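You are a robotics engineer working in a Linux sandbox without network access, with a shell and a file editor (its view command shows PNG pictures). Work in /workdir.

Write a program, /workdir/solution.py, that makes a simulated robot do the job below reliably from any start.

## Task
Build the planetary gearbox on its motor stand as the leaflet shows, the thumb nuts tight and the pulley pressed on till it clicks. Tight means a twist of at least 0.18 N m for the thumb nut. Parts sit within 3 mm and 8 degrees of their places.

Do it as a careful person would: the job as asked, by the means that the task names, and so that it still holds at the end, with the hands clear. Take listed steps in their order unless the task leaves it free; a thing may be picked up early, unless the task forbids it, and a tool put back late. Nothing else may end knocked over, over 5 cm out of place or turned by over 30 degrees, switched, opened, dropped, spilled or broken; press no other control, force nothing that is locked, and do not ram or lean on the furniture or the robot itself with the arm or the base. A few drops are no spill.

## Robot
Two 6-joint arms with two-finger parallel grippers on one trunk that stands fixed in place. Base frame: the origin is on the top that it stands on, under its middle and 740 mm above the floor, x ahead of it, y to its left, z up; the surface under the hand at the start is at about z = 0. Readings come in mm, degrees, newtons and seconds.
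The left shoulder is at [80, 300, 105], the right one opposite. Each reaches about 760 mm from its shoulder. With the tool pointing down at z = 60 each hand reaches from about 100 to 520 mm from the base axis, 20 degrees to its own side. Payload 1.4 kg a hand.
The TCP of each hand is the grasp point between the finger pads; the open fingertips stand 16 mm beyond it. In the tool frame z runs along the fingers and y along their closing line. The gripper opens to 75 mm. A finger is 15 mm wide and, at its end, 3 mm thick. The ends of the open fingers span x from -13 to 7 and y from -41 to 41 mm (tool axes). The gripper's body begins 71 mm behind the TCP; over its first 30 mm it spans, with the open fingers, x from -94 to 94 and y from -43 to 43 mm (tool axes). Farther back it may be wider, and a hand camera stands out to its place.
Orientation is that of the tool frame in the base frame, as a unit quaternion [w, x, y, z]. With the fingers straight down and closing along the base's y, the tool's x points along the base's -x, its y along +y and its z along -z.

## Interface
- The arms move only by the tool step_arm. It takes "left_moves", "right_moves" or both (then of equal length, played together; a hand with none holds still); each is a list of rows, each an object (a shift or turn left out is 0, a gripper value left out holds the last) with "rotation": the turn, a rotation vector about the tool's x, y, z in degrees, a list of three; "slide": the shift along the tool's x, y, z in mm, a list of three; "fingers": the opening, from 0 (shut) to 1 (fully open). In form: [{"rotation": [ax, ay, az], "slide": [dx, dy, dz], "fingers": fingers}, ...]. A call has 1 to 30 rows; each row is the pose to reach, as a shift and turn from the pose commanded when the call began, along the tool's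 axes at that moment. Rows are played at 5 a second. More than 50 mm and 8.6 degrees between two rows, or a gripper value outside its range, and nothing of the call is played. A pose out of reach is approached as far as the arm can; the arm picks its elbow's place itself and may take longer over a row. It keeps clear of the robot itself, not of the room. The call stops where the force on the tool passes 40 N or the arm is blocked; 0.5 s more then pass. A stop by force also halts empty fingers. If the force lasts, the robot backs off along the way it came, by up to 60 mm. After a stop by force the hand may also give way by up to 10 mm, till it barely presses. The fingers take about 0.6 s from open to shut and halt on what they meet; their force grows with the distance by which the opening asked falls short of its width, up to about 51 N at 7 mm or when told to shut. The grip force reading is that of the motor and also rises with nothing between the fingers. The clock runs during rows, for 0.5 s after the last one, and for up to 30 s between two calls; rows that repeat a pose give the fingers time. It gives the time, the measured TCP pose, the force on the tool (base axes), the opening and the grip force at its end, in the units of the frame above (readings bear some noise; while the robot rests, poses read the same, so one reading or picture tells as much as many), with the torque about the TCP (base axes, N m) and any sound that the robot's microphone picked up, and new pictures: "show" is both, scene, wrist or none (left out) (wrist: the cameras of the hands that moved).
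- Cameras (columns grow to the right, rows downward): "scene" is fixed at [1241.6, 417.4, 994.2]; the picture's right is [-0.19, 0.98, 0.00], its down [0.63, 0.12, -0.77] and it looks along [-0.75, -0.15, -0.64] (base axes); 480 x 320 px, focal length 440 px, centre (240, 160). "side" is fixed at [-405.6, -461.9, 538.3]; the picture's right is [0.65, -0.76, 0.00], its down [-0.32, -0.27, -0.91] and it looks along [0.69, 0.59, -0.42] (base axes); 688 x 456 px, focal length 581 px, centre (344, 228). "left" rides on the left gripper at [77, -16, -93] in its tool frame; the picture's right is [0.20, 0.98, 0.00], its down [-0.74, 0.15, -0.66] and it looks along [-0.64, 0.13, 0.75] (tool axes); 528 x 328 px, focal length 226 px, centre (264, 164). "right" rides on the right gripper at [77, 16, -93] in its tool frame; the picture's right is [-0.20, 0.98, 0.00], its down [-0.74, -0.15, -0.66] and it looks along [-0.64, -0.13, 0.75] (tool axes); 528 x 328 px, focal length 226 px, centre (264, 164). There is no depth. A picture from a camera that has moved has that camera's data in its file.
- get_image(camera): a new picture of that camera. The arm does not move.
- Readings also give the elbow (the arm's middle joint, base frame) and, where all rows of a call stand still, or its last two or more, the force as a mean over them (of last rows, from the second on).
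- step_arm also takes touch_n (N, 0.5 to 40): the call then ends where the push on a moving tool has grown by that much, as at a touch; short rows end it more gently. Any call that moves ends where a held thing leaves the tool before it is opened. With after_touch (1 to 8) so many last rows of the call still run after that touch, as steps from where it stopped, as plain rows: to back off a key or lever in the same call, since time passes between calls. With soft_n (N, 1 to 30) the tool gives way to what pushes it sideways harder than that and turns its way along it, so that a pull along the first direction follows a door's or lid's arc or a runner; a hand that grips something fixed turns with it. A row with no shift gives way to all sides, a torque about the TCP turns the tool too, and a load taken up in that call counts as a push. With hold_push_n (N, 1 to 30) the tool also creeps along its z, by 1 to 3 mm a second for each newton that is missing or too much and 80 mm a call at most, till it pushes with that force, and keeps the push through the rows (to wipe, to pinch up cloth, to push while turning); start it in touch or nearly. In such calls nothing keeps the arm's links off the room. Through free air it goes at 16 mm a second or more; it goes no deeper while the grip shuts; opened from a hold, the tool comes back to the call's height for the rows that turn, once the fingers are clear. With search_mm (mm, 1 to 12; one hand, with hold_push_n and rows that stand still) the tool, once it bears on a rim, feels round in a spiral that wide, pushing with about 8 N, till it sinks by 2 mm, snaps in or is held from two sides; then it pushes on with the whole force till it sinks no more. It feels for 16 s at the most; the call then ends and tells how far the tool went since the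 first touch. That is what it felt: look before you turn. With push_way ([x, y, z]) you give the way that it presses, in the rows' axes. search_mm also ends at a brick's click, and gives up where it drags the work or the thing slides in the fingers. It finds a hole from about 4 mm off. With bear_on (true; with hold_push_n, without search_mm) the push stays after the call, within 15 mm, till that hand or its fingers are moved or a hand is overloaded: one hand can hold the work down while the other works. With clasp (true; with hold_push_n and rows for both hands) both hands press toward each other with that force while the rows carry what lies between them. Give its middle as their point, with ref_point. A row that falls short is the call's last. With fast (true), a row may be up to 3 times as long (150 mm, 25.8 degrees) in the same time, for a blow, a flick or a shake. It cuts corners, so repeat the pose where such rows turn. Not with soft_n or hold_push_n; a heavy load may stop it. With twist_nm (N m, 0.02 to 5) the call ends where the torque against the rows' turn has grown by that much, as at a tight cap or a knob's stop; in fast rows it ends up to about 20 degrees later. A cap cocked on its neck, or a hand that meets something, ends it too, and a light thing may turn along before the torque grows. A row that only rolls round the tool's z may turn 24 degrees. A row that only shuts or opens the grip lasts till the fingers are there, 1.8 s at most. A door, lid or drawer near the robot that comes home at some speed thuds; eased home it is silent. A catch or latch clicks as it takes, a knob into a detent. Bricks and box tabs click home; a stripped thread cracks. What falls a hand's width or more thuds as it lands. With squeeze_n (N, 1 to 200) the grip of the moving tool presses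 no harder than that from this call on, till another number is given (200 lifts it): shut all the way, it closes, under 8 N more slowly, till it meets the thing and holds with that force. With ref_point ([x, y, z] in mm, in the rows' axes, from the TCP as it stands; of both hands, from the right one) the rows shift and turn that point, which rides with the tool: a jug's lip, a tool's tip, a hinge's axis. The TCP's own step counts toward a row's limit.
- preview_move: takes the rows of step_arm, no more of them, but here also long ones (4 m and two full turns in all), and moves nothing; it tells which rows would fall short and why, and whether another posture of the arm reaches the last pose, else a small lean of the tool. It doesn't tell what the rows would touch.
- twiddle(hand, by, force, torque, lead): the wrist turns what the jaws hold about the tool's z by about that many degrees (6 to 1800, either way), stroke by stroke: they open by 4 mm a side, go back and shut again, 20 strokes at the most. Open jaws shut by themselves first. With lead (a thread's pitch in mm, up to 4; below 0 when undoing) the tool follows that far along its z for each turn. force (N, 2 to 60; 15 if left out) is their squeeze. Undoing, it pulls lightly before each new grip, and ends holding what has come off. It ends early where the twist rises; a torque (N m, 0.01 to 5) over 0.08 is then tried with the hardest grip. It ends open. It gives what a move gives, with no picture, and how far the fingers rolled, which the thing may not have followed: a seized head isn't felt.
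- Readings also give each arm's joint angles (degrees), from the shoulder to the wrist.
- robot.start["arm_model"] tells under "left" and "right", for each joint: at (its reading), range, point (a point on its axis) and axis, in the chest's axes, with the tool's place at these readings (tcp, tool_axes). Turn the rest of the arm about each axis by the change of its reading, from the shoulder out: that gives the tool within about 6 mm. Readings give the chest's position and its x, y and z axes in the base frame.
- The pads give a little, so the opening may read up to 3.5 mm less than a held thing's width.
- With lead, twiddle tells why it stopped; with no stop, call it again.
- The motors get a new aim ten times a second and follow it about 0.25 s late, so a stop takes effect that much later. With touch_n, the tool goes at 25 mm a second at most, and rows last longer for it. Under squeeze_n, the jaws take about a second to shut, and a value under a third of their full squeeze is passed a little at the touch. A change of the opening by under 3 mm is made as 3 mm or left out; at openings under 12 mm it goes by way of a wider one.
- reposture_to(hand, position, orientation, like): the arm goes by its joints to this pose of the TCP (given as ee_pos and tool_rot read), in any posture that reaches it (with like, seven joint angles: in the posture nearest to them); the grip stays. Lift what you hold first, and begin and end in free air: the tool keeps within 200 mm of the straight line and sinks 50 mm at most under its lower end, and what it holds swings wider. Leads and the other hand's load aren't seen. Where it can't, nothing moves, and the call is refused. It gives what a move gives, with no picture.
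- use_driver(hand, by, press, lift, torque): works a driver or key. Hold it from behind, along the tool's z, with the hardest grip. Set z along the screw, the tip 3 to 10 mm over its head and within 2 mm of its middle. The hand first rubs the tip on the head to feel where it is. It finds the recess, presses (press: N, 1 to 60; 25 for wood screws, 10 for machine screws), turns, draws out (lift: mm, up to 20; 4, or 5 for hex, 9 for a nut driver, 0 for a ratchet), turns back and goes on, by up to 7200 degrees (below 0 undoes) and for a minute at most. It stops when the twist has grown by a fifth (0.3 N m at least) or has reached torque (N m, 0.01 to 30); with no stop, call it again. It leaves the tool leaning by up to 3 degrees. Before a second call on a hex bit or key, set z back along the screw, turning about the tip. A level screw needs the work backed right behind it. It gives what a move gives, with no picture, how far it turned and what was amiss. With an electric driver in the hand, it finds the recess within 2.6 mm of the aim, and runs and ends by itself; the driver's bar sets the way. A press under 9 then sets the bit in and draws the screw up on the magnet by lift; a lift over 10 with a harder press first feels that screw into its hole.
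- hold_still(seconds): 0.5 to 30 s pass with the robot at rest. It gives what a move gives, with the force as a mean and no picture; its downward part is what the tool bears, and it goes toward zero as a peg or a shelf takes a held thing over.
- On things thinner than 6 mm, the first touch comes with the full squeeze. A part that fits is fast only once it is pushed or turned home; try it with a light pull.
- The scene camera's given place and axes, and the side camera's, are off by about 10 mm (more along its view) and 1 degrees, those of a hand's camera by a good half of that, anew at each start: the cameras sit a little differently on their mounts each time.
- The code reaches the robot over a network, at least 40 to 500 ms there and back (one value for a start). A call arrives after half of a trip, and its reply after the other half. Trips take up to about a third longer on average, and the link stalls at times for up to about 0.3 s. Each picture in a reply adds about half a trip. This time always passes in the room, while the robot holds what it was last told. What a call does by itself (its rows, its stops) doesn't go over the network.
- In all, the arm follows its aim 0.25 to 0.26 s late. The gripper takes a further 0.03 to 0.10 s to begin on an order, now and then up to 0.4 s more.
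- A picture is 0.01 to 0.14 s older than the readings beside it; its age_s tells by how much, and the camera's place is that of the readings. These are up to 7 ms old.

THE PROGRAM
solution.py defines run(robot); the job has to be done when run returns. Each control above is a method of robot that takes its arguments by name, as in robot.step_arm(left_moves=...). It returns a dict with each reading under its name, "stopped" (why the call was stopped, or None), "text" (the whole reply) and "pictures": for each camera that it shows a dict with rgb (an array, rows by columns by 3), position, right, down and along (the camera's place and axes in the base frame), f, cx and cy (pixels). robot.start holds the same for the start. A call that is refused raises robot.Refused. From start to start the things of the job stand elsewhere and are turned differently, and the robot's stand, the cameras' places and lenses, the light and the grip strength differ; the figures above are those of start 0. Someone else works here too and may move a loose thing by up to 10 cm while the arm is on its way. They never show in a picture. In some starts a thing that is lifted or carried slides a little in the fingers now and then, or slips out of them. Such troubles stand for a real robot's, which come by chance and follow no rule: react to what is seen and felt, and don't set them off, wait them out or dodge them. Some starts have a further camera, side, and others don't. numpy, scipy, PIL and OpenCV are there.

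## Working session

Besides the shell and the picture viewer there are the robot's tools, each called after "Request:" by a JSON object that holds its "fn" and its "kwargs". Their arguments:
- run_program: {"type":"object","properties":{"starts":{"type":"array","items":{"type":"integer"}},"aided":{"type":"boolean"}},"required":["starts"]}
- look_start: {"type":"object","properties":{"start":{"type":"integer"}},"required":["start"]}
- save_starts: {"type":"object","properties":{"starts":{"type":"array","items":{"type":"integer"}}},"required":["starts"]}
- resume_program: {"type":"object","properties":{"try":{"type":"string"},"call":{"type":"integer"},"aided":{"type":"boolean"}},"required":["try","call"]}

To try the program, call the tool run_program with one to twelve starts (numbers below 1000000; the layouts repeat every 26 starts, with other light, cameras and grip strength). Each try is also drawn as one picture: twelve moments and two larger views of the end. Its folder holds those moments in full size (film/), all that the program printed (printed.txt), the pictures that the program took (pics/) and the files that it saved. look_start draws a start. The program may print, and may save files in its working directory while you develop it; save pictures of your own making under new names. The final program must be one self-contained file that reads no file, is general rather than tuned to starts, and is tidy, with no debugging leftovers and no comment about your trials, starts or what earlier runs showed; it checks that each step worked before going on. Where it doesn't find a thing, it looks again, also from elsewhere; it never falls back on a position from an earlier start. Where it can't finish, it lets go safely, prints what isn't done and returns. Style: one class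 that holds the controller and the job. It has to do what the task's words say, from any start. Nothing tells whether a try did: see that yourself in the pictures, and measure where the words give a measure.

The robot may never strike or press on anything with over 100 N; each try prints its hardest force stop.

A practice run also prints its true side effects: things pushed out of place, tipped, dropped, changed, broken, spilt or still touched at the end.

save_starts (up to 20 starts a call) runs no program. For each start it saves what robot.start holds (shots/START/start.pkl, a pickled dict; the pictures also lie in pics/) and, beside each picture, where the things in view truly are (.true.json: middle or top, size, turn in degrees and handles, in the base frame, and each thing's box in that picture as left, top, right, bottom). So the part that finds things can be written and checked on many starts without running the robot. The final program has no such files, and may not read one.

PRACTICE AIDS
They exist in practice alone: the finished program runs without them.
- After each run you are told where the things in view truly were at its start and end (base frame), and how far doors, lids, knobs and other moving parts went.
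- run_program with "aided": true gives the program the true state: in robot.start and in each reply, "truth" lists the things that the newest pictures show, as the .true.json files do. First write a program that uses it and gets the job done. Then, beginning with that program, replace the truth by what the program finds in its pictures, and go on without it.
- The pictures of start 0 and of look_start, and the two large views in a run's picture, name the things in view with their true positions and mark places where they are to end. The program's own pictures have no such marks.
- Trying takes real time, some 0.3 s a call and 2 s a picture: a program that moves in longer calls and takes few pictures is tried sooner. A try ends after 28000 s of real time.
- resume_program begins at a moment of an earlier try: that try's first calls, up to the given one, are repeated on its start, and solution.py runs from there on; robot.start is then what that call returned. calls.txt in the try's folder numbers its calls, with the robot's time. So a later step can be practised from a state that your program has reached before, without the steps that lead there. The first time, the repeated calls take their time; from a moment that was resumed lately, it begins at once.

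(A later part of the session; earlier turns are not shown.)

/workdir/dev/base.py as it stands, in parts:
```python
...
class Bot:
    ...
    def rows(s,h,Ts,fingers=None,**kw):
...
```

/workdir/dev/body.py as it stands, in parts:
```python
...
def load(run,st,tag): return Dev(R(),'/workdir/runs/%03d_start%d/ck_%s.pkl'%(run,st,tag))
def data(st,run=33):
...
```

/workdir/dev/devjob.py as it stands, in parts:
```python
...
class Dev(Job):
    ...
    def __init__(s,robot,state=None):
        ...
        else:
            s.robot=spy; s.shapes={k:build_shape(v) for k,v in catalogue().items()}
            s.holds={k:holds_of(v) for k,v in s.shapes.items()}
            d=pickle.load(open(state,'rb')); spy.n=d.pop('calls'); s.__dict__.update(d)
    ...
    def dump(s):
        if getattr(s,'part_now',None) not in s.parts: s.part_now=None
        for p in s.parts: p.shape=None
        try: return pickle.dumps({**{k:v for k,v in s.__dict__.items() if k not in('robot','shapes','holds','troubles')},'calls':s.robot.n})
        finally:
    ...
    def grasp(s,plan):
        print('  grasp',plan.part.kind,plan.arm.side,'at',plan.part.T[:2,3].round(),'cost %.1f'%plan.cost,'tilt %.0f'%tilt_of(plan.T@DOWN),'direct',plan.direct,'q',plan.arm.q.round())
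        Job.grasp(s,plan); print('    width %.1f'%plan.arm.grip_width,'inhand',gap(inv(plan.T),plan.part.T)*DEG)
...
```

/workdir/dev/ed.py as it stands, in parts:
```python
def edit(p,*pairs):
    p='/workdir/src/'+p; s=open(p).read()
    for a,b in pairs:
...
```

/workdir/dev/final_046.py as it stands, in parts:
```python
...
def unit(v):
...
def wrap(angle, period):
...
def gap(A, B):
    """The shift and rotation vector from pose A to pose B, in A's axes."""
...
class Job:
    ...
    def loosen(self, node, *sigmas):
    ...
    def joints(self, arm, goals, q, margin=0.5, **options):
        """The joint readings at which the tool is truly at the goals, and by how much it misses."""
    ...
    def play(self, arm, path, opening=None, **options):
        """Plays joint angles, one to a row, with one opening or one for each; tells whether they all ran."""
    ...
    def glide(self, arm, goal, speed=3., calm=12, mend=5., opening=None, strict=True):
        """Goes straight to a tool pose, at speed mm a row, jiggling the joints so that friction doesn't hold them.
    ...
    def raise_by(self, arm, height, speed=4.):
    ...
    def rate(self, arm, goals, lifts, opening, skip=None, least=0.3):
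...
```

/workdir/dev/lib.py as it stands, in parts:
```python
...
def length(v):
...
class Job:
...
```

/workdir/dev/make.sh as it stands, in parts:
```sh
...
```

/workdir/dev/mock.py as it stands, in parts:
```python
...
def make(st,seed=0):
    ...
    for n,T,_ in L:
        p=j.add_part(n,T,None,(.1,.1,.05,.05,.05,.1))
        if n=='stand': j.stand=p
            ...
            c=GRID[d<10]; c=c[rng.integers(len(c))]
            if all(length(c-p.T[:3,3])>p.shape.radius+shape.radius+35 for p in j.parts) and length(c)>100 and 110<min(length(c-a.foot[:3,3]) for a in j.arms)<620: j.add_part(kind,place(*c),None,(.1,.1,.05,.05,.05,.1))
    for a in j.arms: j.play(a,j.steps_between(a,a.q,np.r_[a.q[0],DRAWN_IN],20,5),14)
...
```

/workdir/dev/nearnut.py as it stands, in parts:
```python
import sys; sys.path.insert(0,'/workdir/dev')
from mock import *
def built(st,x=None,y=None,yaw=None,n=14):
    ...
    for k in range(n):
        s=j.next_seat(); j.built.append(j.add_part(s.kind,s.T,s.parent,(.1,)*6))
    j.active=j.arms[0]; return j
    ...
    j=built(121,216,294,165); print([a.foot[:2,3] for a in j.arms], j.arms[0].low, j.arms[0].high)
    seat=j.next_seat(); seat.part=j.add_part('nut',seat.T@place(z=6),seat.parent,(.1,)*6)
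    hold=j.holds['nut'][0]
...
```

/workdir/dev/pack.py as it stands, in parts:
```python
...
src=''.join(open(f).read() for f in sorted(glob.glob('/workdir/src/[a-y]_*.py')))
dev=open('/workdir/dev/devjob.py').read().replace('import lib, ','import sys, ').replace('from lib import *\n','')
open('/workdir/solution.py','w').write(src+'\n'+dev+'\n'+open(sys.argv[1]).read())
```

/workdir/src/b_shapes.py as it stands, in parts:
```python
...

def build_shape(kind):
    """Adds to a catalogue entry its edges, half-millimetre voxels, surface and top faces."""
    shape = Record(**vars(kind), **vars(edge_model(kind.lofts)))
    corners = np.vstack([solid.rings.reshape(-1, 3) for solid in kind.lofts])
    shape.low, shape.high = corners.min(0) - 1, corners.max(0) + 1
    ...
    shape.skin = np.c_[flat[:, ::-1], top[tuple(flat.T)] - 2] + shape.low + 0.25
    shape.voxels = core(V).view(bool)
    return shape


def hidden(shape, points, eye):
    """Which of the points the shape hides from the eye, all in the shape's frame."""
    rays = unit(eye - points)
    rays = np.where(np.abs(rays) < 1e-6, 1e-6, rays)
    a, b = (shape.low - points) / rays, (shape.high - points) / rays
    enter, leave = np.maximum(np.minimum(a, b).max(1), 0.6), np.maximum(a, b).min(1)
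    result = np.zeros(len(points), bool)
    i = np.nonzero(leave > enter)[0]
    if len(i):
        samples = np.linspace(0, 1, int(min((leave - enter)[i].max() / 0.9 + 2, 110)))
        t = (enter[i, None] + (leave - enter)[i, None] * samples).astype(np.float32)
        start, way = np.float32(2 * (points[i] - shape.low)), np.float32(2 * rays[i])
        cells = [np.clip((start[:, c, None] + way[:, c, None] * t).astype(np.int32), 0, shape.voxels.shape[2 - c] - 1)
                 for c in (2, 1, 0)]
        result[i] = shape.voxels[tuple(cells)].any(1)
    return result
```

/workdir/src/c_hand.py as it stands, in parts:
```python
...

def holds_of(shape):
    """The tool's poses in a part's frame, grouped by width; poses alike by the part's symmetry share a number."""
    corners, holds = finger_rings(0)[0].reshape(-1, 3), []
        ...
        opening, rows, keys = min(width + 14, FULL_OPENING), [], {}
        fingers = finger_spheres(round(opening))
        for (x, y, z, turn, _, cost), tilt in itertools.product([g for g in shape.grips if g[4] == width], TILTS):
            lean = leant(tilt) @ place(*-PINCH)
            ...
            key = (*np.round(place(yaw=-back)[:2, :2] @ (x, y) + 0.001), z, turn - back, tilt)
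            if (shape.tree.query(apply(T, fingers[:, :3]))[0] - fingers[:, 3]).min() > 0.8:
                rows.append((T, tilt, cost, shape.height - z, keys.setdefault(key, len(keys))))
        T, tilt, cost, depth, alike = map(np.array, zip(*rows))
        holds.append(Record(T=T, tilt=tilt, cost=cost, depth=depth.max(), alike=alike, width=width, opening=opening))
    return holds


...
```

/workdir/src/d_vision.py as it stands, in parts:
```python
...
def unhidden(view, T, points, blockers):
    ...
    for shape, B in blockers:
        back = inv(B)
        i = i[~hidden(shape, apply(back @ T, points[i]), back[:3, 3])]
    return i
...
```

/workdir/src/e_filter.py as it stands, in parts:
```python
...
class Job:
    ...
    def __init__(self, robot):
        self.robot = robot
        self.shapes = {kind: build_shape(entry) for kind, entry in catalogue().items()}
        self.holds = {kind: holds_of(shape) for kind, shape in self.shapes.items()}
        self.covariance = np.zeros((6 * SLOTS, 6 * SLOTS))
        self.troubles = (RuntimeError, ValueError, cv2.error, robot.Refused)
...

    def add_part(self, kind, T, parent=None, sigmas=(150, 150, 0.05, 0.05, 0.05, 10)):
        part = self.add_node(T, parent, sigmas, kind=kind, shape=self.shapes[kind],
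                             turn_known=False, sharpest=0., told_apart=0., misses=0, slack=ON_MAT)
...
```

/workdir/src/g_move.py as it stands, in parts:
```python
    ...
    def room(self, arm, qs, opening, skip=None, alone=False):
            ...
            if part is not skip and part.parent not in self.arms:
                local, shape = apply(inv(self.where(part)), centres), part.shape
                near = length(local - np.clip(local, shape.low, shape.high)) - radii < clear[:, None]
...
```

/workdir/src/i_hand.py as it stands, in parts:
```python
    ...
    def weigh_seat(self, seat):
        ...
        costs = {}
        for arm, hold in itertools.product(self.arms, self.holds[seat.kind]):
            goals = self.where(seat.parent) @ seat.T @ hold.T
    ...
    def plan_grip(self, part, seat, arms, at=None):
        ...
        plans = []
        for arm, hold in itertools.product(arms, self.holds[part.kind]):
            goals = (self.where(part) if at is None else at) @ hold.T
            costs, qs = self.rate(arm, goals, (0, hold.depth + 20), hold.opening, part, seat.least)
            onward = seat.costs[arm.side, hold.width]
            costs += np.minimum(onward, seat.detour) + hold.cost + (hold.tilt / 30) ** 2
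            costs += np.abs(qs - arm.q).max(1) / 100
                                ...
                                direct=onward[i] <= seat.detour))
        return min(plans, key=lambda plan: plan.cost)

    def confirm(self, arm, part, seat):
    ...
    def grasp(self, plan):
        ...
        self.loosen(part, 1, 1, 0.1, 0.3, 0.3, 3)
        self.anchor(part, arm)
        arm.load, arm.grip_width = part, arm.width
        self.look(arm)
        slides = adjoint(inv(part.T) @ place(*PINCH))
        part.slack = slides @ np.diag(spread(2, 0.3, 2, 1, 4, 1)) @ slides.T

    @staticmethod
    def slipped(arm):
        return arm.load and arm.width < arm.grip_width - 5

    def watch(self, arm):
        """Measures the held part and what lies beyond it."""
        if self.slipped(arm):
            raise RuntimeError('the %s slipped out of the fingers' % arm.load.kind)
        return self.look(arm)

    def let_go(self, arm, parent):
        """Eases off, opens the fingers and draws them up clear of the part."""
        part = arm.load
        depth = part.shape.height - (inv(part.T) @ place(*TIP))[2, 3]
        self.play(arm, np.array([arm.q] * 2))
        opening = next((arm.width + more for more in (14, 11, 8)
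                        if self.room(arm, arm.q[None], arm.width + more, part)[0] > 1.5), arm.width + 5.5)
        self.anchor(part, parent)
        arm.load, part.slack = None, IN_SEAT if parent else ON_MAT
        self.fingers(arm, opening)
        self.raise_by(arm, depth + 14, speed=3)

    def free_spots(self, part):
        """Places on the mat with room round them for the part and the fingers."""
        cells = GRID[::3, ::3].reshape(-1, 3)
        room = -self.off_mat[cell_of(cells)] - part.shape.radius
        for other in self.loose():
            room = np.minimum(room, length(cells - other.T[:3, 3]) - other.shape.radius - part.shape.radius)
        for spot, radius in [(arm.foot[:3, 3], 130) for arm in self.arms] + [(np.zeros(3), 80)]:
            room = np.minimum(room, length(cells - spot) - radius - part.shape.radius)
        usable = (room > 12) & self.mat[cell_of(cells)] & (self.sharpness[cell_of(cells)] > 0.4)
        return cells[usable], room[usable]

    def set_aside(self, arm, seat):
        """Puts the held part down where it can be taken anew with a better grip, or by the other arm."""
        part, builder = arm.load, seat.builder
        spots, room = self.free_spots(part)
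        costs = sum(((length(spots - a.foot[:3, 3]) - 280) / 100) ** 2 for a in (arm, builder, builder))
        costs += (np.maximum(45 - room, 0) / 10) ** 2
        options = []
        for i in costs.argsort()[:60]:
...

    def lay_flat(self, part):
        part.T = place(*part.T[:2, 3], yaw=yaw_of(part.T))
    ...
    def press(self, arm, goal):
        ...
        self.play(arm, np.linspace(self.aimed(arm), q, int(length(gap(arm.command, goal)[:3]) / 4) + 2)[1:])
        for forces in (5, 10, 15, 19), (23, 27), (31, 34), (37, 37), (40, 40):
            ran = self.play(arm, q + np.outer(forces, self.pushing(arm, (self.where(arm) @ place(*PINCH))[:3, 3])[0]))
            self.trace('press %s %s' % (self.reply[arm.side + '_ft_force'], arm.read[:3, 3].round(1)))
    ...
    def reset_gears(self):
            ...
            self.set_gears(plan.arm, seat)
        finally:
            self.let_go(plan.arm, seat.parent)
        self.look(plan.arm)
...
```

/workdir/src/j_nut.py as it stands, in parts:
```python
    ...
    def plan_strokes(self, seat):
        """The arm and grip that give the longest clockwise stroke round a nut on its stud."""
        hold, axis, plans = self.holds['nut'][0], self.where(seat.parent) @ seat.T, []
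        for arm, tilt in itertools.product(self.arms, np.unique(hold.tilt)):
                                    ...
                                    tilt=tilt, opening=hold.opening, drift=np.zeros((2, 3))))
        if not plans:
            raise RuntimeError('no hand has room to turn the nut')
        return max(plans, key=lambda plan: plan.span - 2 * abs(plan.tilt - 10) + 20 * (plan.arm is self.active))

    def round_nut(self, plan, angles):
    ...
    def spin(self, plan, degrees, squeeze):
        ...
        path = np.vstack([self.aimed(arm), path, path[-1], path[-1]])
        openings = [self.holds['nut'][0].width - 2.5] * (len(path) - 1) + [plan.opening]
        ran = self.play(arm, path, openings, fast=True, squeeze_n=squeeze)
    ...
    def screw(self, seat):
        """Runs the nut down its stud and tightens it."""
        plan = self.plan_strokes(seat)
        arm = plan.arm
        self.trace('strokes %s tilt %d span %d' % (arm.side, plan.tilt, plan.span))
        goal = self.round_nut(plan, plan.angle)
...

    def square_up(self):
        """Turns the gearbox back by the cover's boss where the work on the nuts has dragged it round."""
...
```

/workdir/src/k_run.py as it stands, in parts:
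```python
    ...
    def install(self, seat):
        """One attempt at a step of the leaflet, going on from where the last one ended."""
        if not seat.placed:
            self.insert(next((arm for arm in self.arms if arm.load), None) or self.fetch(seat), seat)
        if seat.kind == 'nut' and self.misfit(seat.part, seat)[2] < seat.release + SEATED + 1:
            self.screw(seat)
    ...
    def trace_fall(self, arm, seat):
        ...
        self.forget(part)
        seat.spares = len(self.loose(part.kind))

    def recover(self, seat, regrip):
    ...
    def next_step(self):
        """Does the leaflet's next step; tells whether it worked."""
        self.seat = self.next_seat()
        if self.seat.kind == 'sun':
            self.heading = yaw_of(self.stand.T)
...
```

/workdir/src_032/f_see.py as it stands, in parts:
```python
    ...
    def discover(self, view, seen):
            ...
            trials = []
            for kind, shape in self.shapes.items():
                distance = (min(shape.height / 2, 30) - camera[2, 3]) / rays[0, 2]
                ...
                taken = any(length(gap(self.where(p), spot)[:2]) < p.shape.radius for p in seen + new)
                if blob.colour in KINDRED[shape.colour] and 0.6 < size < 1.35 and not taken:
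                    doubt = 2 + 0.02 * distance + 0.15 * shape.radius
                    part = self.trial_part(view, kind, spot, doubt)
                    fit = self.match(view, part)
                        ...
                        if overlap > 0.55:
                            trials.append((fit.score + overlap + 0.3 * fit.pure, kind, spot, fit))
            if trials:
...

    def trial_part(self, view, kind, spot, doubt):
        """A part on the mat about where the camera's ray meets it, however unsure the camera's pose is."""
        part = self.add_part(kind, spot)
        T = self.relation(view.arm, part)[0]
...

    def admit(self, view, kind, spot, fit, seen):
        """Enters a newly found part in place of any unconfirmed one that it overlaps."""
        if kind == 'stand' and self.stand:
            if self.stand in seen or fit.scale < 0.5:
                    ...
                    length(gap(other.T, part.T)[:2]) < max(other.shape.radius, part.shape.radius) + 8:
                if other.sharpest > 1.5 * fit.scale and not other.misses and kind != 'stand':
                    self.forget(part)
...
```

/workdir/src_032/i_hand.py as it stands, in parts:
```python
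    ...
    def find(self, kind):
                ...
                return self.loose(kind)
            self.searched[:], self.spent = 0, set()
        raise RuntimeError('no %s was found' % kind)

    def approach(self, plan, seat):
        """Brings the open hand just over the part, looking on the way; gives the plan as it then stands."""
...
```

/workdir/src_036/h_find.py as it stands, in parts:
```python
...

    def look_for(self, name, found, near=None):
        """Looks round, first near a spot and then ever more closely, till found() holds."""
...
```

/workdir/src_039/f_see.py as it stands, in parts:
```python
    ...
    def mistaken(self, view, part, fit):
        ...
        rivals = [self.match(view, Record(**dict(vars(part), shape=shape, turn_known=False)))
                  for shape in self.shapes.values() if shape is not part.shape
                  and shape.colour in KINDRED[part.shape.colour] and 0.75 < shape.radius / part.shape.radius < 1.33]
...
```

View /workdir/view/press.png

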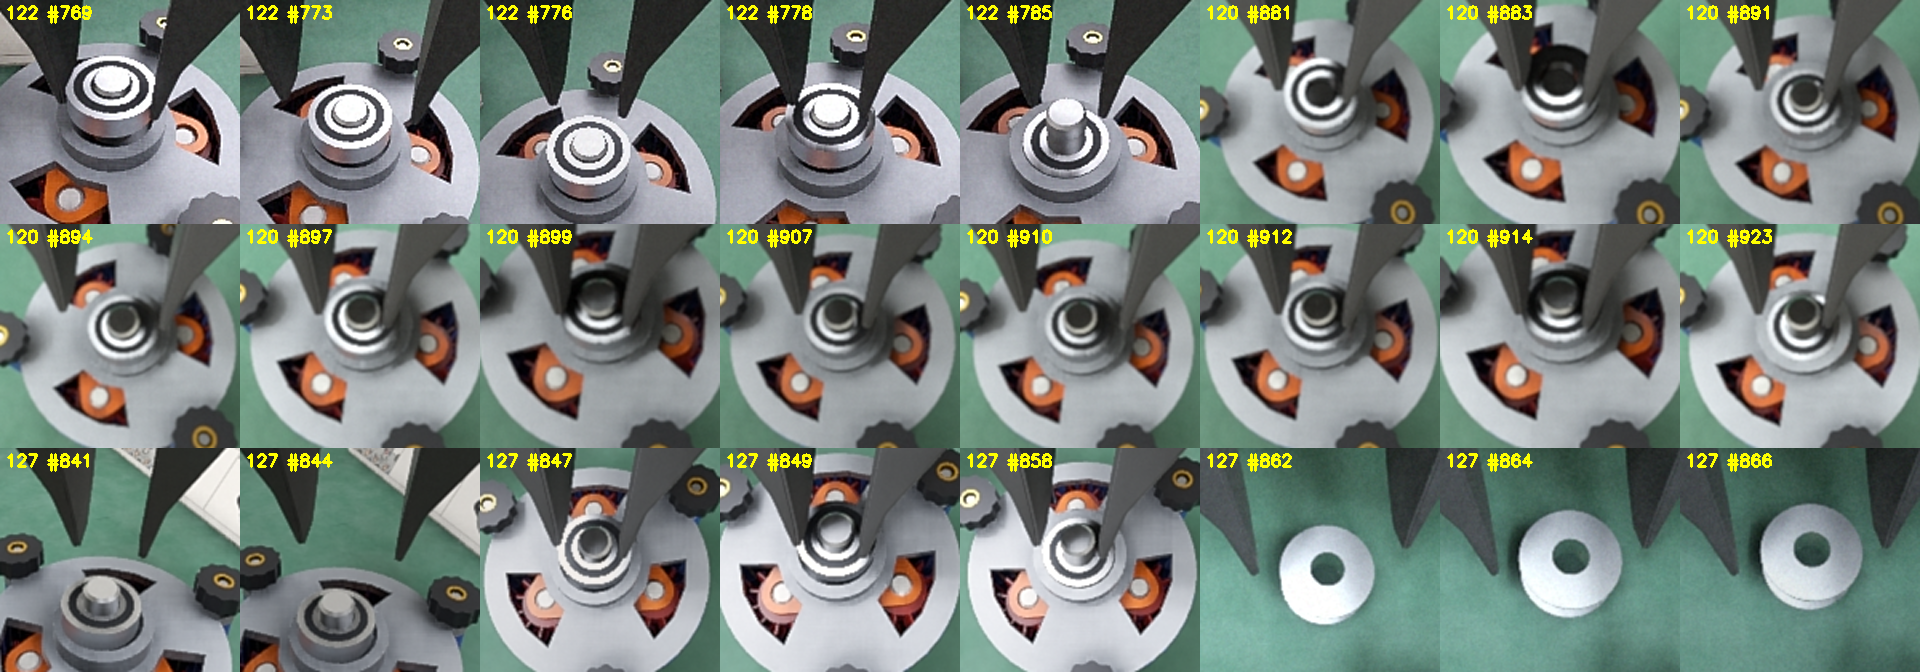

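```bash
cd /workdir && grep -h -o "strokes .* span [0-9]*" runs/0{39,40,42}_*/printed.txt | awk '{print $NF}' | sort -n | uniq -c | head -5
cat > dev/edit47.py <<'E'
import re
def sub(f,a,b,n=1):
    p='/workdir/src/'+f; s=open(p).read(); assert s.count(a)==n,(f,a,s.count(a)); open(p,'w').write(s.replace(a,b))
# shapes
sub('b_shapes.py','''def build_shape(kind):
    """Adds to a catalogue entry its edges, half-millimetre voxels, surface and top faces."""
    shape = Record(**vars(kind), **vars(edge_model(kind.lofts)))
''','''def build_shape(kind, entry):
    """Adds to a catalogue entry its edges, half-millimetre voxels, surface, top faces and holds."""
    shape = Record(**vars(entry), **vars(edge_model(entry.lofts)), kind=kind, upright=True, rest=np.eye(4), slim=1.)
''')
sub('b_shapes.py','solid in kind.lofts','solid in entry.lofts',3)
sub('b_shapes.py','''    shape.voxels = core(V).view(bool)
    return shape
''','''    shape.voxels = core(V).view(bool)
    shape.holds = holds_of(shape)
    return shape


def standing(shape, T):
    """A pose or many, raised or lowered till the shape just touches the mat."""
    return place(z=-apply(T, shape.hull)[..., 2].min(-1)) @ T


def tipped(shape, least):
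    """The shape as it comes to lie once tipped by so many degrees; its voxels and surface stay in the frame rest."""
    turns = pose(np.outer(np.radians(least + np.arange(45)), (0, 0, 0, 0, 1, 0)))
    middle = place(z=shape.sparse[:, 2].mean())
    rests = standing(shape, turns @ place(yaw=60 if shape.period == 120 else 15) @ inv(middle))
    rest = rests[(np.diff((rests @ middle)[:, 2, 3]) > 0).argmax()]
    lying = Record(**dict(vars(shape), upright=False, rest=rest, period=shape.period if least == 180 else 360))
    lying.points, lying.hull, lying.skin = (apply(rest, points) for points in (shape.points, shape.hull, shape.skin))
    lying.ways, lying.one, lying.other = (ways @ rest[:3, :3].T for ways in (shape.ways, shape.one, shape.other))
    lying.radius, lying.height = length(lying.hull[:, :2]).max(), lying.hull[:, 2].max()
    lying.slim = np.ptp(lying.hull[:, 0]) / lying.radius / 2
    grips = set()
    for x, y, z, turn, width, _ in shape.grips:
        T = rest @ place(x, y, z + 5, turn)
        if abs(T[2, 0]) < 0.27 and T[2, 3] > 10:
            grips.add((*np.round(T[:3, 3] - (0, 0, 8)), round(yaw_of(T) / 15) * 15, width, 0))
    lying.grips = sorted(grips)
    lying.holds = holds_of(lying)
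    return lying
''')
sub('c_hand.py','''        fingers = finger_spheres(round(opening))
        for (x''','''        for (x''')
sub('c_hand.py','''            if (shape.tree.query(apply(T, fingers[:, :3]))[0] - fingers[:, 3]).min() > 0.8:
                rows.append((T, tilt, cost, shape.height - z, keys.setdefault(key, len(keys))))
        T, tilt, cost, depth, alike = map(np.array, zip(*rows))
        holds.append(Record(T=T, tilt=tilt, cost=cost, depth=depth.max(), alike=alike, width=width, opening=opening))
''','''            if fingers_fit(shape, T, width, opening):
                cost += max(tilt_of(inv(shape.rest) @ T @ DOWN) - 46, 0) / 4
                rows.append((T, tilt, cost, shape.height - z, keys.setdefault(key, len(keys))))
        if rows:
            T, tilt, cost, depth, alike = map(np.array, zip(*rows))
            holds.append(Record(T=T, tilt=tilt, cost=cost, depth=max(depth), alike=alike, width=width, opening=opening))
''')
sub('c_hand.py','''def holds_of(shape):
''','''def fingers_fit(shape, T, width, opening):
    """Whether the open fingers are clear of a part; round a tipped one also as they come down and shut."""
    stages = [(0, opening, 0.8)]
    if not shape.upright:
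        stages += [(0, width + 4, 0.8)] + [(lift, opening, 1.5) for lift in range(0, int(shape.height), 6)]
    for lift, apart, least in stages:
        fingers = finger_spheres(round(apart))
        distances = shape.tree.query(apply(inv(shape.rest) @ place(z=lift) @ T, fingers[:, :3]))[0]
        if (distances - fingers[:, 3]).min() <= least:
            return False
    return True


def holds_of(shape):
''')
sub('d_vision.py','back = inv(B)\n','back = inv(B @ shape.rest)\n')
sub('e_filter.py','''        self.shapes = {kind: build_shape(entry) for kind, entry in catalogue().items()}
        self.holds = {kind: holds_of(shape) for kind, shape in self.shapes.items()}
''','''        self.shapes = {kind: build_shape(kind, entry) for kind, entry in catalogue().items()}
        self.sought = list(self.shapes.values())
''')
sub('e_filter.py','def add_part(self, kind, T,','def add_part(self, shape, T,')
sub('e_filter.py','kind=kind, shape=self.shapes[kind],','kind=shape.kind, shape=shape,')
# seeing
sub('f_see.py','for shape in self.shapes.values() if shape is not part.shape','for shape in self.sought if shape is not part.shape')
sub('f_see.py','for kind, shape in self.shapes.items():','for shape in self.sought:')
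sub('f_see.py','0.6 < size < 1.35','0.6 * shape.slim < size < 1.35')
sub('f_see.py','self.trial_part(view, kind, spot, doubt)','self.trial_part(view, shape, spot, doubt)')
sub('f_see.py','0.3 * fit.pure, kind, spot, fit))','0.3 * fit.pure, shape, spot, fit))')
sub('f_see.py','def trial_part(self, view, kind, spot','def trial_part(self, view, shape, spot')
sub('f_see.py','self.add_part(kind, spot)','self.add_part(shape, spot)',2)
sub('f_see.py','def admit(self, view, kind, spot','def admit(self, view, shape, spot')
sub('f_see.py',"if kind == 'stand'","if shape.kind == 'stand'",2)
sub('f_see.py',"and kind != 'stand'","and shape.kind != 'stand'")
sub('g_move.py','apply(inv(self.where(part)), centres), part.shape','apply(inv(self.where(part) @ part.shape.rest), centres), part.shape')
sub('h_find.py','''    def look_for(self, name''','''    def expect_tipped(self, kind):
        """Also looks for parts of this kind on their side or, where that shows, upside down."""
        shape = self.shapes[kind]
        two_sided = abs(shape.tree.data[:, 2].mean() - shape.height / 2) < 0.7
        lying = [tipped(shape, least) for least in (90, 180)[:2 - two_sided]]
        self.sought = [*self.shapes.values(), *lying]

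    def look_for(self, name''')
sub('h_find.py','''                self.searched[:], self.spent = 0, set()
''','''                self.searched[:], self.spent = 0, set()
            if not found() and again and name in self.shapes:
                self.expect_tipped(name)
''')
# handling
sub('i_hand.py','self.holds[seat.kind]','self.shapes[seat.kind].holds')
sub('i_hand.py','self.holds[part.kind]','part.shape.holds')
sub('i_hand.py','onward = seat.costs[arm.side, hold.width]\n','onward = seat.costs[arm.side, hold.width] if part.shape.upright else np.full(len(goals), np.inf)\n')
sub('i_hand.py','''        return min(plans, key=lambda plan: plan.cost)
''','''        if not plans:
            raise LookupError('the %s lies so that it cannot be gripped' % part.kind)
        return min(plans, key=lambda plan: plan.cost)
''')
sub('i_hand.py','''        self.anchor(part, arm)
        arm.load,''','''        self.anchor(part, arm)
        if not part.shape.upright:
            part.T, part.shape = part.T @ part.shape.rest, self.shapes[part.kind]
            self.reset(part, spread(1.5, 1.5, 1.5, 3, 3, 5))
        arm.load,''')
sub('j_nut.py',"self.holds['nut'][0], self.where","self.shapes['nut'].holds[0], self.where")
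sub('j_nut.py',"[self.holds['nut'][0].width","[self.shapes['nut'].holds[0].width")
sub('k_run.py','''        seat.spares = len(self.loose(part.kind))
''','''        self.expect_tipped(part.kind)
        seat.spares = len(self.loose(part.kind))
''')
sub('k_run.py','''        self.seat = self.next_seat()
''','''        self.seat, self.sought = self.next_seat(), list(self.shapes.values())
''')
sub('i_hand.py','''        for forces in (5, 10, 15, 19), (23, 27), (31, 34), (37, 37), (40, 40):
''','''        for forces in (5, 10, 15, 19), *np.arange(19.5, 40.5, 0.5).reshape(-1, 6):
''')
E
python3 dev/edit47.py && grep -n "self.holds" src/*
```

```text
      2 100
      1 105
      1 115
      4 120
      3 125
```

```bash
cd /workdir && cat > dev/edit48.py <<'E'
def sub(f,a,b,n=1):
    p='/workdir/src/'+f; s=open(p).read(); assert s.count(a)==n,(f,a,s.count(a)); open(p,'w').write(s.replace(a,b))
sub('i_hand.py','''        if not plans:
            raise LookupError('the %s lies so that it cannot be gripped' % part.kind)
''','')
sub('h_find.py','''        lying = [tipped(shape, least) for least in (90, 180)[:2 - two_sided]]
        self.sought = [*self.shapes.values(), *lying]
''','''        shapes = [tipped(shape, least) for least in ((90,) if two_sided else (90, 180))]
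        self.sought = list(self.shapes.values()) + [lying for lying in shapes if lying.holds]
''')
s=open('/workdir/src/i_hand.py').read()
a,b=s.index('    def set_aside('),s.index('    def lay_flat(')
s=s[:a]+'''    @staticmethod
    def stances(part):
        """How a held part may be let go of on the mat: upright, then ever more tipped so that the hand leans less."""
        lean, axis = tilt_of(inv(part.T) @ DOWN), unit(np.cross(inv(part.T)[:3, 2], (0, 0, -1)))
        return [standing(part.shape, pose(np.r_[0, 0, 0, axis * np.radians(tilt)]))
                for tilt in np.arange(max(lean - 52, 0), lean + 1, 7)]

    def plan_rest(self, arm, seat):
        """Where to put the held part down so that it can be taken anew with a better grip, or by the other arm."""
        part, builder = arm.load, seat.builder
        spots, room = self.free_spots(part)
        costs = sum(((length(spots - a.foot[:3, 3]) - 280) / 100) ** 2 for a in (arm, builder, builder))
        costs += (np.maximum(45 - room, 0) / 10) ** 2
        options = []
        for stance in self.stances(part):
            for i in costs.argsort()[:12 if tilt_of(stance) else 60]:
                places = place(*spots[i], np.arange(0, 360, 15))
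                rates, qs = self.rate(arm, places @ stance @ inv(part.T), (0, 30), arm.width + 10, part)
                if np.isfinite(rates.min()):
                    at = places[rates.argmin()]
                    again = self.plan_grip(part, seat, [builder], at)
                    options.append((rates.min() + again.cost + 5 * (not again.direct), at @ stance, qs[rates.argmin()]))
                if len(options) > 5:
                    break
            if options:
                return min(options, key=lambda option: option[0])[1:]
        raise RuntimeError('there is no room to put the %s down' % part.kind)

    def set_aside(self, arm, seat):
        """Puts the held part down on the mat."""
        part, (at, q) = arm.load, self.plan_rest(arm, seat)
        self.go(arm, place(z=30) @ at @ inv(part.T), q, calm=6)
        self.watch(arm)
        self.glide(arm, place(z=-2) @ at @ inv(part.T), calm=8, mend=0)
        self.trace('put down tilt %.0f' % tilt_of(at), gap(at, self.where(part)))
        self.let_go(arm, None)
        self.lay_flat(part)
        seat.near = at[:3, 3]
        self.look(arm)

'''+s[b:]
open('/workdir/src/i_hand.py','w').write(s)
# nuts
s=open('/workdir/src/j_nut.py').read()
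s=s[:s.index('    def square_up(')]+'''    def turn_gearbox(self, angle):
        """Turns the gearbox on the mat by the cover's boss."""
        cover = self.built[14]
        seat = self.make_seat('cover', self.stand, cover.T, 5.)
        self.weigh_seat(seat)
        plan = self.approach(self.plan_grip(cover, seat, self.arms), seat)
        arm, before = plan.arm, self.stand.T
        self.shut_on(plan)
        start = self.where(arm)
        self.play(arm, self.joints(arm, before @ place(yaw=np.linspace(0, angle, 12)) @ inv(before) @ start, arm.q)[0])
        self.stand.T = before @ place(yaw=yaw_of(self.where(arm) @ inv(start)))
        self.loosen(self.stand, 2, 2, 0, 0, 0, 3)
        self.play(arm, np.array([arm.q] * 3), [0, 0, plan.hold.opening])
        self.raise_by(arm, 30)
        self.look(arm)
        self.trace('turned by %.0f' % angle, gap(before, self.stand.T))

    def make_room(self, seat):
        """Turns a stud away from the nearest arm's foot till a hand has room to turn the nut on it."""
        for _ in range(3):
            if any(plan.span >= 90 for plan in self.plan_strokes(seat)):
                return
            foot = min((gap(self.stand.T, arm.foot)[:2] for arm in self.arms), key=length)
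            stud = gap(self.stand.T, self.where(seat.parent) @ seat.T)[:2]
            self.turn_gearbox(np.copysign(20, np.linalg.det([foot, stud])))

    def square_up(self):
        """Turns the gearbox back where the work on the nuts has left it turned."""
        for _ in range(8):
            turned = wrap(yaw_of(self.stand.T) - self.heading, 360)
            if abs(turned) < 12:
                return
            self.turn_gearbox(-np.clip(turned, -20, 20))
'''
open('/workdir/src/j_nut.py','w').write(s)
sub('j_nut.py','''"""The arm and grip that give the longest clockwise stroke round a nut on its stud."""''','''"""The longest clockwise stroke round a nut on its stud for each arm and lean, the handiest last."""''')
sub('j_nut.py','''        if not plans:
            raise RuntimeError('no hand has room to turn the nut')
        return max(plans, key=''','''        return sorted(plans, key=''')
sub('j_nut.py','''        plan = self.plan_strokes(seat)
        arm = plan.arm
''','''        plans = self.plan_strokes(seat)
        if not plans:
            raise RuntimeError('no hand has room to turn the nut')
        plan, arm = plans[-1], plans[-1].arm
''')
sub('k_run.py','''        if not seat.placed:
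            self.insert(next((arm for arm in self.arms if arm.load), None) or self.fetch(seat), seat)
''','''        holder = next((arm for arm in self.arms if arm.load), None)
        if seat.kind == 'nut' and not holder:
            self.make_room(seat)
        if not seat.placed:
            self.insert(holder or self.fetch(seat), seat)
''')
E
python3 dev/edit48.py && bash dev/make.sh && sed -i "s/j.add_part(n,T/j.add_part(j.shapes[n],T/; s/j.add_part(kind,place/j.add_part(shape,place/" dev/mock.py && sed -i "s/j.add_part(s.kind,/j.add_part(j.shapes[s.kind],/; s/j.add_part('nut',/j.add_part(j.shapes['nut'],/" dev/nearnut.py && sed -i "s/build_shape(v) for/build_shape(k,v) for/; s/s.holds={k:holds_of(v) for k,v in s.shapes.items()}/s.sought=list(s.shapes.values())/; s/'shapes','holds','troubles'/'shapes','sought','troubles'/; s/for p in s.parts: p.shape=None/keep=[p.shape for p in s.parts]\n        for p in s.parts: p.shape=None/" dev/devjob.py && python3 - <<'E'
s=open('/workdir/dev/devjob.py').read()
s=s.replace("""        finally:
            for p in s.parts: p.shape=s.shapes[p.kind]""","""        finally:
            for p,k in zip(s.parts,keep): p.shape=k""")
open('/workdir/dev/devjob.py','w').write(s)
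import sys; sys.path.insert(0,'/workdir/dev')
from devjob import *
import final_046 as old
for k,e in catalogue().items():
    sh=build_shape(k,e); oh=old.holds_of(old.build_shape(old.catalogue()[k]))
    assert len(oh)==len(sh.holds) and all(np.allclose(a.T,b.T) and np.allclose(a.cost,b.cost) for a,b in zip(oh,sh.holds))
    if k=='stand': continue
    print(k,'asym %.2f'%(sh.tree.data[:,2].mean()-sh.height/2),'com %.1f'%sh.sparse[:,2].mean(), 'low',sh.hull[:,2].min())
    for least in 90,180:
        t0=time.time(); L=tipped(sh,least)
        print('   ',least,'tilt %.0f'%tilt_of(L.rest),'r %.0f h %.0f slim %.2f'%(L.radius,L.height,L.slim),L.grips[:3],len(L.grips),[(h.width,[(int(t),int(tilt_of(inv(L.rest)@T@DOWN))) for t,T in zip(h.tilt,h.T) if tilt_of(inv(L.rest)@T@DOWN)<tilt_of(L.rest)-20][:6],len(h.T)) for h in L.holds],'%.1fs'%(time.time()-t0))
E
```

```text
carrier asym -5.83 com 5.7 low 0.0
    90 tilt 104 r 36 h 62 slim 0.50 [(np.float64(15.0), np.float64(0.0), np.float64(42.0), -90, 9.7, 0), (np.float64(15.0), np.float64(0.0), np.float64(42.0), 90, 9.7, 0)] 2 [(9.7, [(30, 74), (38, 66), (45, 59), (-36, 68), (-28, 76)], 8)] 0.1s
    180 tilt 180 r 39 h 23 slim 0.80 [] 0 [] 0.0s
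sun asym -0.11 com 4.0 low 0.0
    90 tilt 90 r 19 h 33 slim 0.38 [(np.float64(5.0), np.float64(0.0), np.float64(9.0), -90, 33.5, 0), (np.float64(5.0), np.float64(0.0), np.float64(9.0), 90, 33.5, 0), (np.float64(8.0), np.float64(0.0), np.float64(9.0), -90, 33.5, 0)] 4 [(33.5, [(30, 59), (38, 51), (45, 44), (-36, 53), (-28, 61), (30, 59)], 36)] 0.1s
    180 tilt 180 r 17 h 14 slim 0.98 [] 0 [] 0.0s
planet asym -0.11 com 4.0 low 0.0
    90 tilt 90 r 19 h 33 slim 0.38 [(np.float64(5.0), np.float64(0.0), np.float64(9.0), -90, 33.5, 0), (np.float64(5.0), np.float64(0.0), np.float64(9.0), 90, 33.5, 0), (np.float64(8.0), np.float64(0.0), np.float64(9.0), -90, 33.5, 0)] 4 [(33.5, [(30, 59), (38, 51), (45, 44), (-36, 53), (-28, 61), (30, 59)], 36)] 0.1s
    180 tilt 180 r 17 h 14 slim 0.98 [] 0 [] 0.0s
ring asym -0.00 com 10.8 low 0.0
    90 tilt 90 r 60 h 119 slim 0.21 [(np.float64(7.0), np.float64(-48.0), np.float64(41.0), -90, 11, 0), (np.float64(7.0), np.float64(-48.0), np.float64(41.0), 90, 11, 0), (np.float64(7.0), np.float64(-48.0), np.float64(49.0), -90, 11, 0)] 24 [] 0.3s
    180 tilt 180 r 66 h 25 slim 0.90 [] 0 [] 0.0s
geared plate asym -4.09 com 7.9 low 0.0
    90 tilt 112 r 37 h 60 slim 0.48 [(np.float64(9.0), np.float64(0.0), np.float64(10.0), -90, 33.5, 0), (np.float64(9.0), np.float64(0.0), np.float64(10.0), 90, 33.5, 0)] 2 [(33.5, [(38, 74), (45, 67), (-36, 76), (-28, 84)], 6)] 0.1s
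    180 tilt 180 r 39 h 24 slim 0.80 [] 0 [] 0.0s
output plate asym -11.67 com 5.5 low 0.0
    90 tilt 119 r 37 h 57 slim 0.62 [(np.float64(15.0), np.float64(0.0), np.float64(4.0), -90, 14, 0), (np.float64(15.0), np.float64(0.0), np.float64(4.0), 90, 14, 0)] 2 [] 0.1s
    180 tilt 180 r 39 h 36 slim 0.80 [(np.float64(0.0), np.float64(0.0), np.float64(5.0), -165, 14, 0), (np.float64(0.0), np.float64(0.0), np.float64(5.0), -150, 14, 0), (np.float64(0.0), np.float64(0.0), np.float64(5.0), -135, 14, 0)] 24 [] 0.2s
cover asym -3.35 com 1.0 low 0.0
    90 tilt 90 r 58 h 119 slim 0.11 [(np.float64(10.0), np.float64(0.0), np.float64(45.0), -90, 42, 0), (np.float64(10.0), np.float64(0.0), np.float64(45.0), 90, 42, 0)] 2 [] 0.0s
    180 tilt 180 r 66 h 13 slim 0.90 [] 0 [] 0.0s
nut asym 0.88 com 5.6 low 0.0
    90 tilt 90 r 15 h 25 slim 0.45 [(np.float64(3.0), np.float64(0.0), np.float64(5.0), -90, 25.5, 0), (np.float64(3.0), np.float64(0.0), np.float64(5.0), 90, 25.5, 0)] 2 [(25.5, [(30, 59), (38, 51), (45, 44), (-36, 53), (-28, 61)], 18)] 0.1s
    180 tilt 180 r 13 h 13 slim 1.00 [] 0 [] 0.0s
bearing asym -0.25 com 3.8 low 0.0
    90 tilt 90 r 17 h 32 slim 0.27 [(np.float64(4.0), np.float64(0.0), np.float64(8.0), -90, 32, 0), (np.float64(4.0), np.float64(0.0), np.float64(8.0), 90, 32, 0)] 2 [(32, [(30, 59), (38, 51), (45, 44), (-36, 53), (-28, 61)], 18)] 0.1s
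    180 tilt 180 r 16 h 9 slim 1.00 [] 0 [] 0.0s
pulley asym -0.73 com 7.3 low 0.0
    90 tilt 90 r 23 h 40 slim 0.40 [(np.float64(1.0), np.float64(0.0), np.float64(12.0), -90, 40, 0), (np.float64(1.0), np.float64(0.0), np.float64(12.0), 90, 40, 0)] 2 [(40, [(30, 59), (38, 51), (45, 44), (-36, 53), (-28, 61)], 18)] 0.1s
    180 tilt 180 r 20 h 18 slim 1.00 [(np.float64(0.0), np.float64(0.0), np.float64(2.0), -180, 40, 0), (np.float64(0.0), np.float64(0.0), np.float64(2.0), -165, 40, 0), (np.float64(0.0), np.float64(0.0), np.float64(2.0), -150, 40, 0)] 24 [(40, [(-36, 144), (-28, 152), (30, 150), (38, 142), (45, 135), (-36, 144)], 216)] 0.5s
```

```bash
cd /workdir && cat > dev/edit49.py <<'E'
def sub(f,a,b,n=1):
    p='/workdir/src/'+f; s=open(p).read(); assert s.count(a)==n,(f,a,s.count(a)); open(p,'w').write(s.replace(a,b))
sub('b_shapes.py','place(z=shape.sparse[:, 2].mean())','place(z=shape.tree.data[:, 2].mean())')
sub('b_shapes.py','''    for x, y, z, turn, width, _ in shape.grips:
        T = rest @ place(x, y, z + 5, turn)
        if abs(T[2, 0]) < 0.27 and T[2, 3] > 10:
            grips.add((*np.round(T[:3, 3] - (0, 0, 8)), round(yaw_of(T) / 15) * 15, width, 0))
''','''    for (x, y, z, turn, width, _), higher in itertools.product(shape.grips, (4, 12)):
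        T = rest @ place(x, y, min(z + higher, shape.height - 5), turn)
        tips, cost = max(round(T[2, 3]) - 8, 3), max(11 - round(T[2, 3]), 0) + higher / 4
        if abs(T[2, 0]) < 0.27:
            grips.add((*T[:2, 3].round(), tips, round(yaw_of(T) / 15) * 15, width, cost))
''')
sub('h_find.py','''        """Also looks for parts of this kind on their side or, where that shows, upside down."""
        shape = self.shapes[kind]
        two_sided = abs(shape.tree.data[:, 2].mean() - shape.height / 2) < 0.7
        shapes = [tipped(shape, least) for least in ((90,) if two_sided else (90, 180))]
''','''        """From now on also finds parts of this kind on their side, and nuts upside down."""
        shapes = [tipped(self.shapes[kind], least) for least in ((90, 180) if kind == 'nut' else (90,))]
''')
E
python3 dev/edit49.py && bash dev/make.sh && cat > dev/tipsee.py <<'E'
import sys; sys.path.insert(0,'/workdir/dev')
from devjob import *
import glob
class R:
    Refused=Exception
    def __init__(s,st): s.start=pickle.load(open('/workdir/shots/%d/start.pkl'%st,'rb'))
def pics(D):
    calls=[int(l.split()[0]) for l in open(D+'calls.txt') if 'get_image' in l]
    fs=[f for f in sorted(glob.glob(D+'pics/*.png'),key=lambda p:int(os.path.basename(p).split('_')[0])) if not os.path.basename(f).startswith('000')]
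    for c,f in zip(calls,fs):
        d=json.load(open(f[:-3]+'json')); d['f_']=f; yield c,d,f[:-4].split('_')[-1]
def view_of(d):
    d['rgb']=cv2.imread(d['f_'])[:,:,::-1]; v=make_view(d); v.rgb=d['rgb']; return v
if __name__=='__main__':
    os.makedirs('/tmp/ts',exist_ok=True); os.chdir('/tmp/ts')
    j=Dev(R(117)); P=list(pics('/workdir/runs/046_start117/'))
    for k,sh in j.shapes.items():
        j.expect_tipped(k); print(k,[(int(tilt_of(L.rest)),[(h.width,len(h.T),h.tilt[h.cost.argmin()],h.cost.min().round(1)) for h in L.holds]) for L in j.sought[11:]])
    for i,arm in enumerate(j.arms):
        arm.mount=find_mount([(make_view(j.robot.start['pictures'][arm.side]),75),(view_of(P[2*i][1]),42),(view_of(P[2*i+1][1]),14)],arm.told); arm.width=14
    j.expect_tipped('carrier')
    if len(sys.argv)>1:
        al=[]
        for k in j.shapes: j.expect_tipped(k); al+=j.sought[11:]
        j.sought=j.sought[:11]+al
    for c,d,side in P:
        if not (c<=17 or 271<=c<=330): continue
        arm=j.arms[side=='right']; v=view_of(d); read=v.told@inv(arm.told)
        q=solve_joints(arm,read,j.first_guess(arm,read),arm.low-12,arm.high+5,rounds=40)[0]; j.set_reading(arm,read,q)
        t0=time.time(); seen=j.look(arm,v)
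        print(c,j.looks,side,'%.1fs'%(time.time()-t0),[(p.kind,int(tilt_of(p.shape.rest)),p.T[:2,3].round(),int(yaw_of(p.T)),round(p.score,2),p.number,p in seen) for p in j.parts if not p.shape.upright],flush=True)
E
(timeout 250 python3 dev/tipsee.py > /tmp/a.txt 2>&1; cat /tmp/a.txt | sed 's/np.float64//g; s/np.int64//g; s/array//g' | cut -c1-200)
```

```text
stand []
carrier [(104, [(9.7, 16, (45), (4.3)), (61.7, 24, (45), (9.3))])]
sun [(89, [(33.5, 36, (45), (1.0))])]
planet [(89, [(33.5, 36, (45), (1.0))])]
ring []
geared plate [(112, [(33.5, 11, (45), (6.2))])]
output plate [(119, [(14, 6, (45), (12.0))])]
cover []
nut [(89, [(25.5, 36, (45), (1.0))]), (180, [(25.5, 432, (45), (28.2))])]
bearing [(89, [(32, 36, (45), (1.0))])]
pulley [(89, [(40, 36, (45), (1.0))])]
2 1 left 0.4s []
4 2 left 1.1s []
6 3 right 0.3s []
8 4 right 0.8s []
11 5 right 1.2s []
13 6 right 0.6s []
15 7 right 0.1s []
271 8 left 0.3s []
273 9 left 1.2s [('carrier', 104, ([493., 298.]), 82, (0.67), 80, True)]
275 10 left 0.3s [('carrier', 104, ([494., 297.]), 82, (0.67), 80, False)]
277 11 left 0.4s [('carrier', 104, ([493., 296.]), 82, (0.66), 80, True)]
279 12 left 1.1s [('carrier', 104, ([493., 296.]), 82, (0.66), 80, False)]
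281 13 left 0.2s [('carrier', 104, ([493., 296.]), 82, (0.66), 80, False)]
283 14 left 0.9s [('carrier', 104, ([493., 295.]), 82, (0.66), 80, False)]
286 15 right 0.2s [('carrier', 104, ([493., 296.]), 82, (0.66), 80, False)]
289 16 left 0.1s [('carrier', 104, ([493., 296.]), 82, (0.65), 80, True)]
292 17 right 0.6s [('carrier', 104, ([492., 296.]), 82, (0.95), 80, True)]
295 18 left 0.8s [('carrier', 104, ([492., 297.]), 82, (0.69), 80, True)]
297 19 left 0.3s [('carrier', 104, ([492., 297.]), 82, (0.69), 80, False)]
300 20 right 0.5s [('carrier', 104, ([491., 298.]), 82, (0.88), 80, True)]
   look 21 BAD ['stand 0.36 c0.11 s3 e0.9 x0.9']
302 21 right 0.6s [('carrier', 104, ([491., 298.]), 82, (0.68), 80, True)]
305 22 right 0.8s [('carrier', 104, ([491., 298.]), 82, (0.68), 80, False)]
307 23 right 0.7s [('carrier', 104, ([491., 298.]), 82, (0.63), 80, True)]
309 24 right 0.5s [('carrier', 104, ([491., 298.]), 82, (0.57), 80, True)]
    #0 MISTAKEN nut  
311 25 right 0.9s [('carrier', 104, ([491., 298.]), 82, (0.57), 80, False)]
314 26 left 0.6s [('carrier', 104, ([491., 299.]), 82, (0.7), 80, True)]
316 27 left 0.6s [('carrier', 104, ([492., 299.]), 81, (0.65), 80, True)]
318 28 left 0.1s [('carrier', 104, ([492., 299.]), 81, (0.68), 80, True)]
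320 29 left 0.1s [('carrier', 104, ([492., 299.]), 81, (0.68), 80, False)]
322 30 left 0.7s [('carrier', 104, ([492., 299.]), 81, (0.68), 80, False)]
324 31 left 0.5s [('carrier', 104, ([492., 299.]), 81, (0.66), 80, True)]
326 32 left 0.3s [('carrier', 104, ([492., 299.]), 81, (0.66), 80, False)]
329 33 right 0.6s [('carrier', 104, ([492., 299.]), 81, (0.86), 80, True)]
```

```bash
cd /workdir; ls; ls src dev | head -120; md5sum solution.py dev/final_046.py; wc -l solution.py src/*
```

```text
__pycache__
dev
layouts.py
pics
runs
shots
solution.py
src
src_032
src_036
src_037a
src_039
src_040
src_042
src_045
start0
view
dev:
__pycache__
base.py
body.py
bodyfit.py
chartpic.py
devjob.py
dims.json
draw.pkl
ed.py
edit47.py
edit48.py
edit49.py
errfit.py
errs.py
final.py
final_046.py
finger.npy
fitdims.py
fitfinger.py
gamma.py
gamma2.py
geo.pkl
geo2.pkl
geo3.pkl
hand.py
initgeo.py
kin.pkl
lib.py
make.sh
mock.py
models.py
nearnut.py
nuts.py
pack.py
phase.py
pics.py
regrip.py
replay.py
ringstat.py
sheet.py
showfit.py
stiff.py
sweeps.py
tail_040.py
tail_full.py
tail_near.py
tail_plain.py
tail_probe.py
tail_rake.py
tail_ring.py
tail_seek.py
tail_sq.py
tipsee.py
vis.py

src:
a_head.py
b_shapes.py
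c_hand.py
d_vision.py
e_filter.py
f_see.py
g_move.py
h_find.py
i_hand.py
j_nut.py
k_run.py
z_tail.py
36182c176e960d38315b79ff735d4ccb  solution.py
36182c176e960d38315b79ff735d4ccb  dev/final_046.py
  2076 solution.py
    94 src/a_head.py
   244 src/b_shapes.py
   159 src/c_hand.py
   180 src/d_vision.py
   153 src/e_filter.py
   291 src/f_see.py
   282 src/g_move.py
    78 src/h_find.py
   432 src/i_hand.py
   143 src/j_nut.py
   116 src/k_run.py
     3 src/z_tail.py
  4251 total
```

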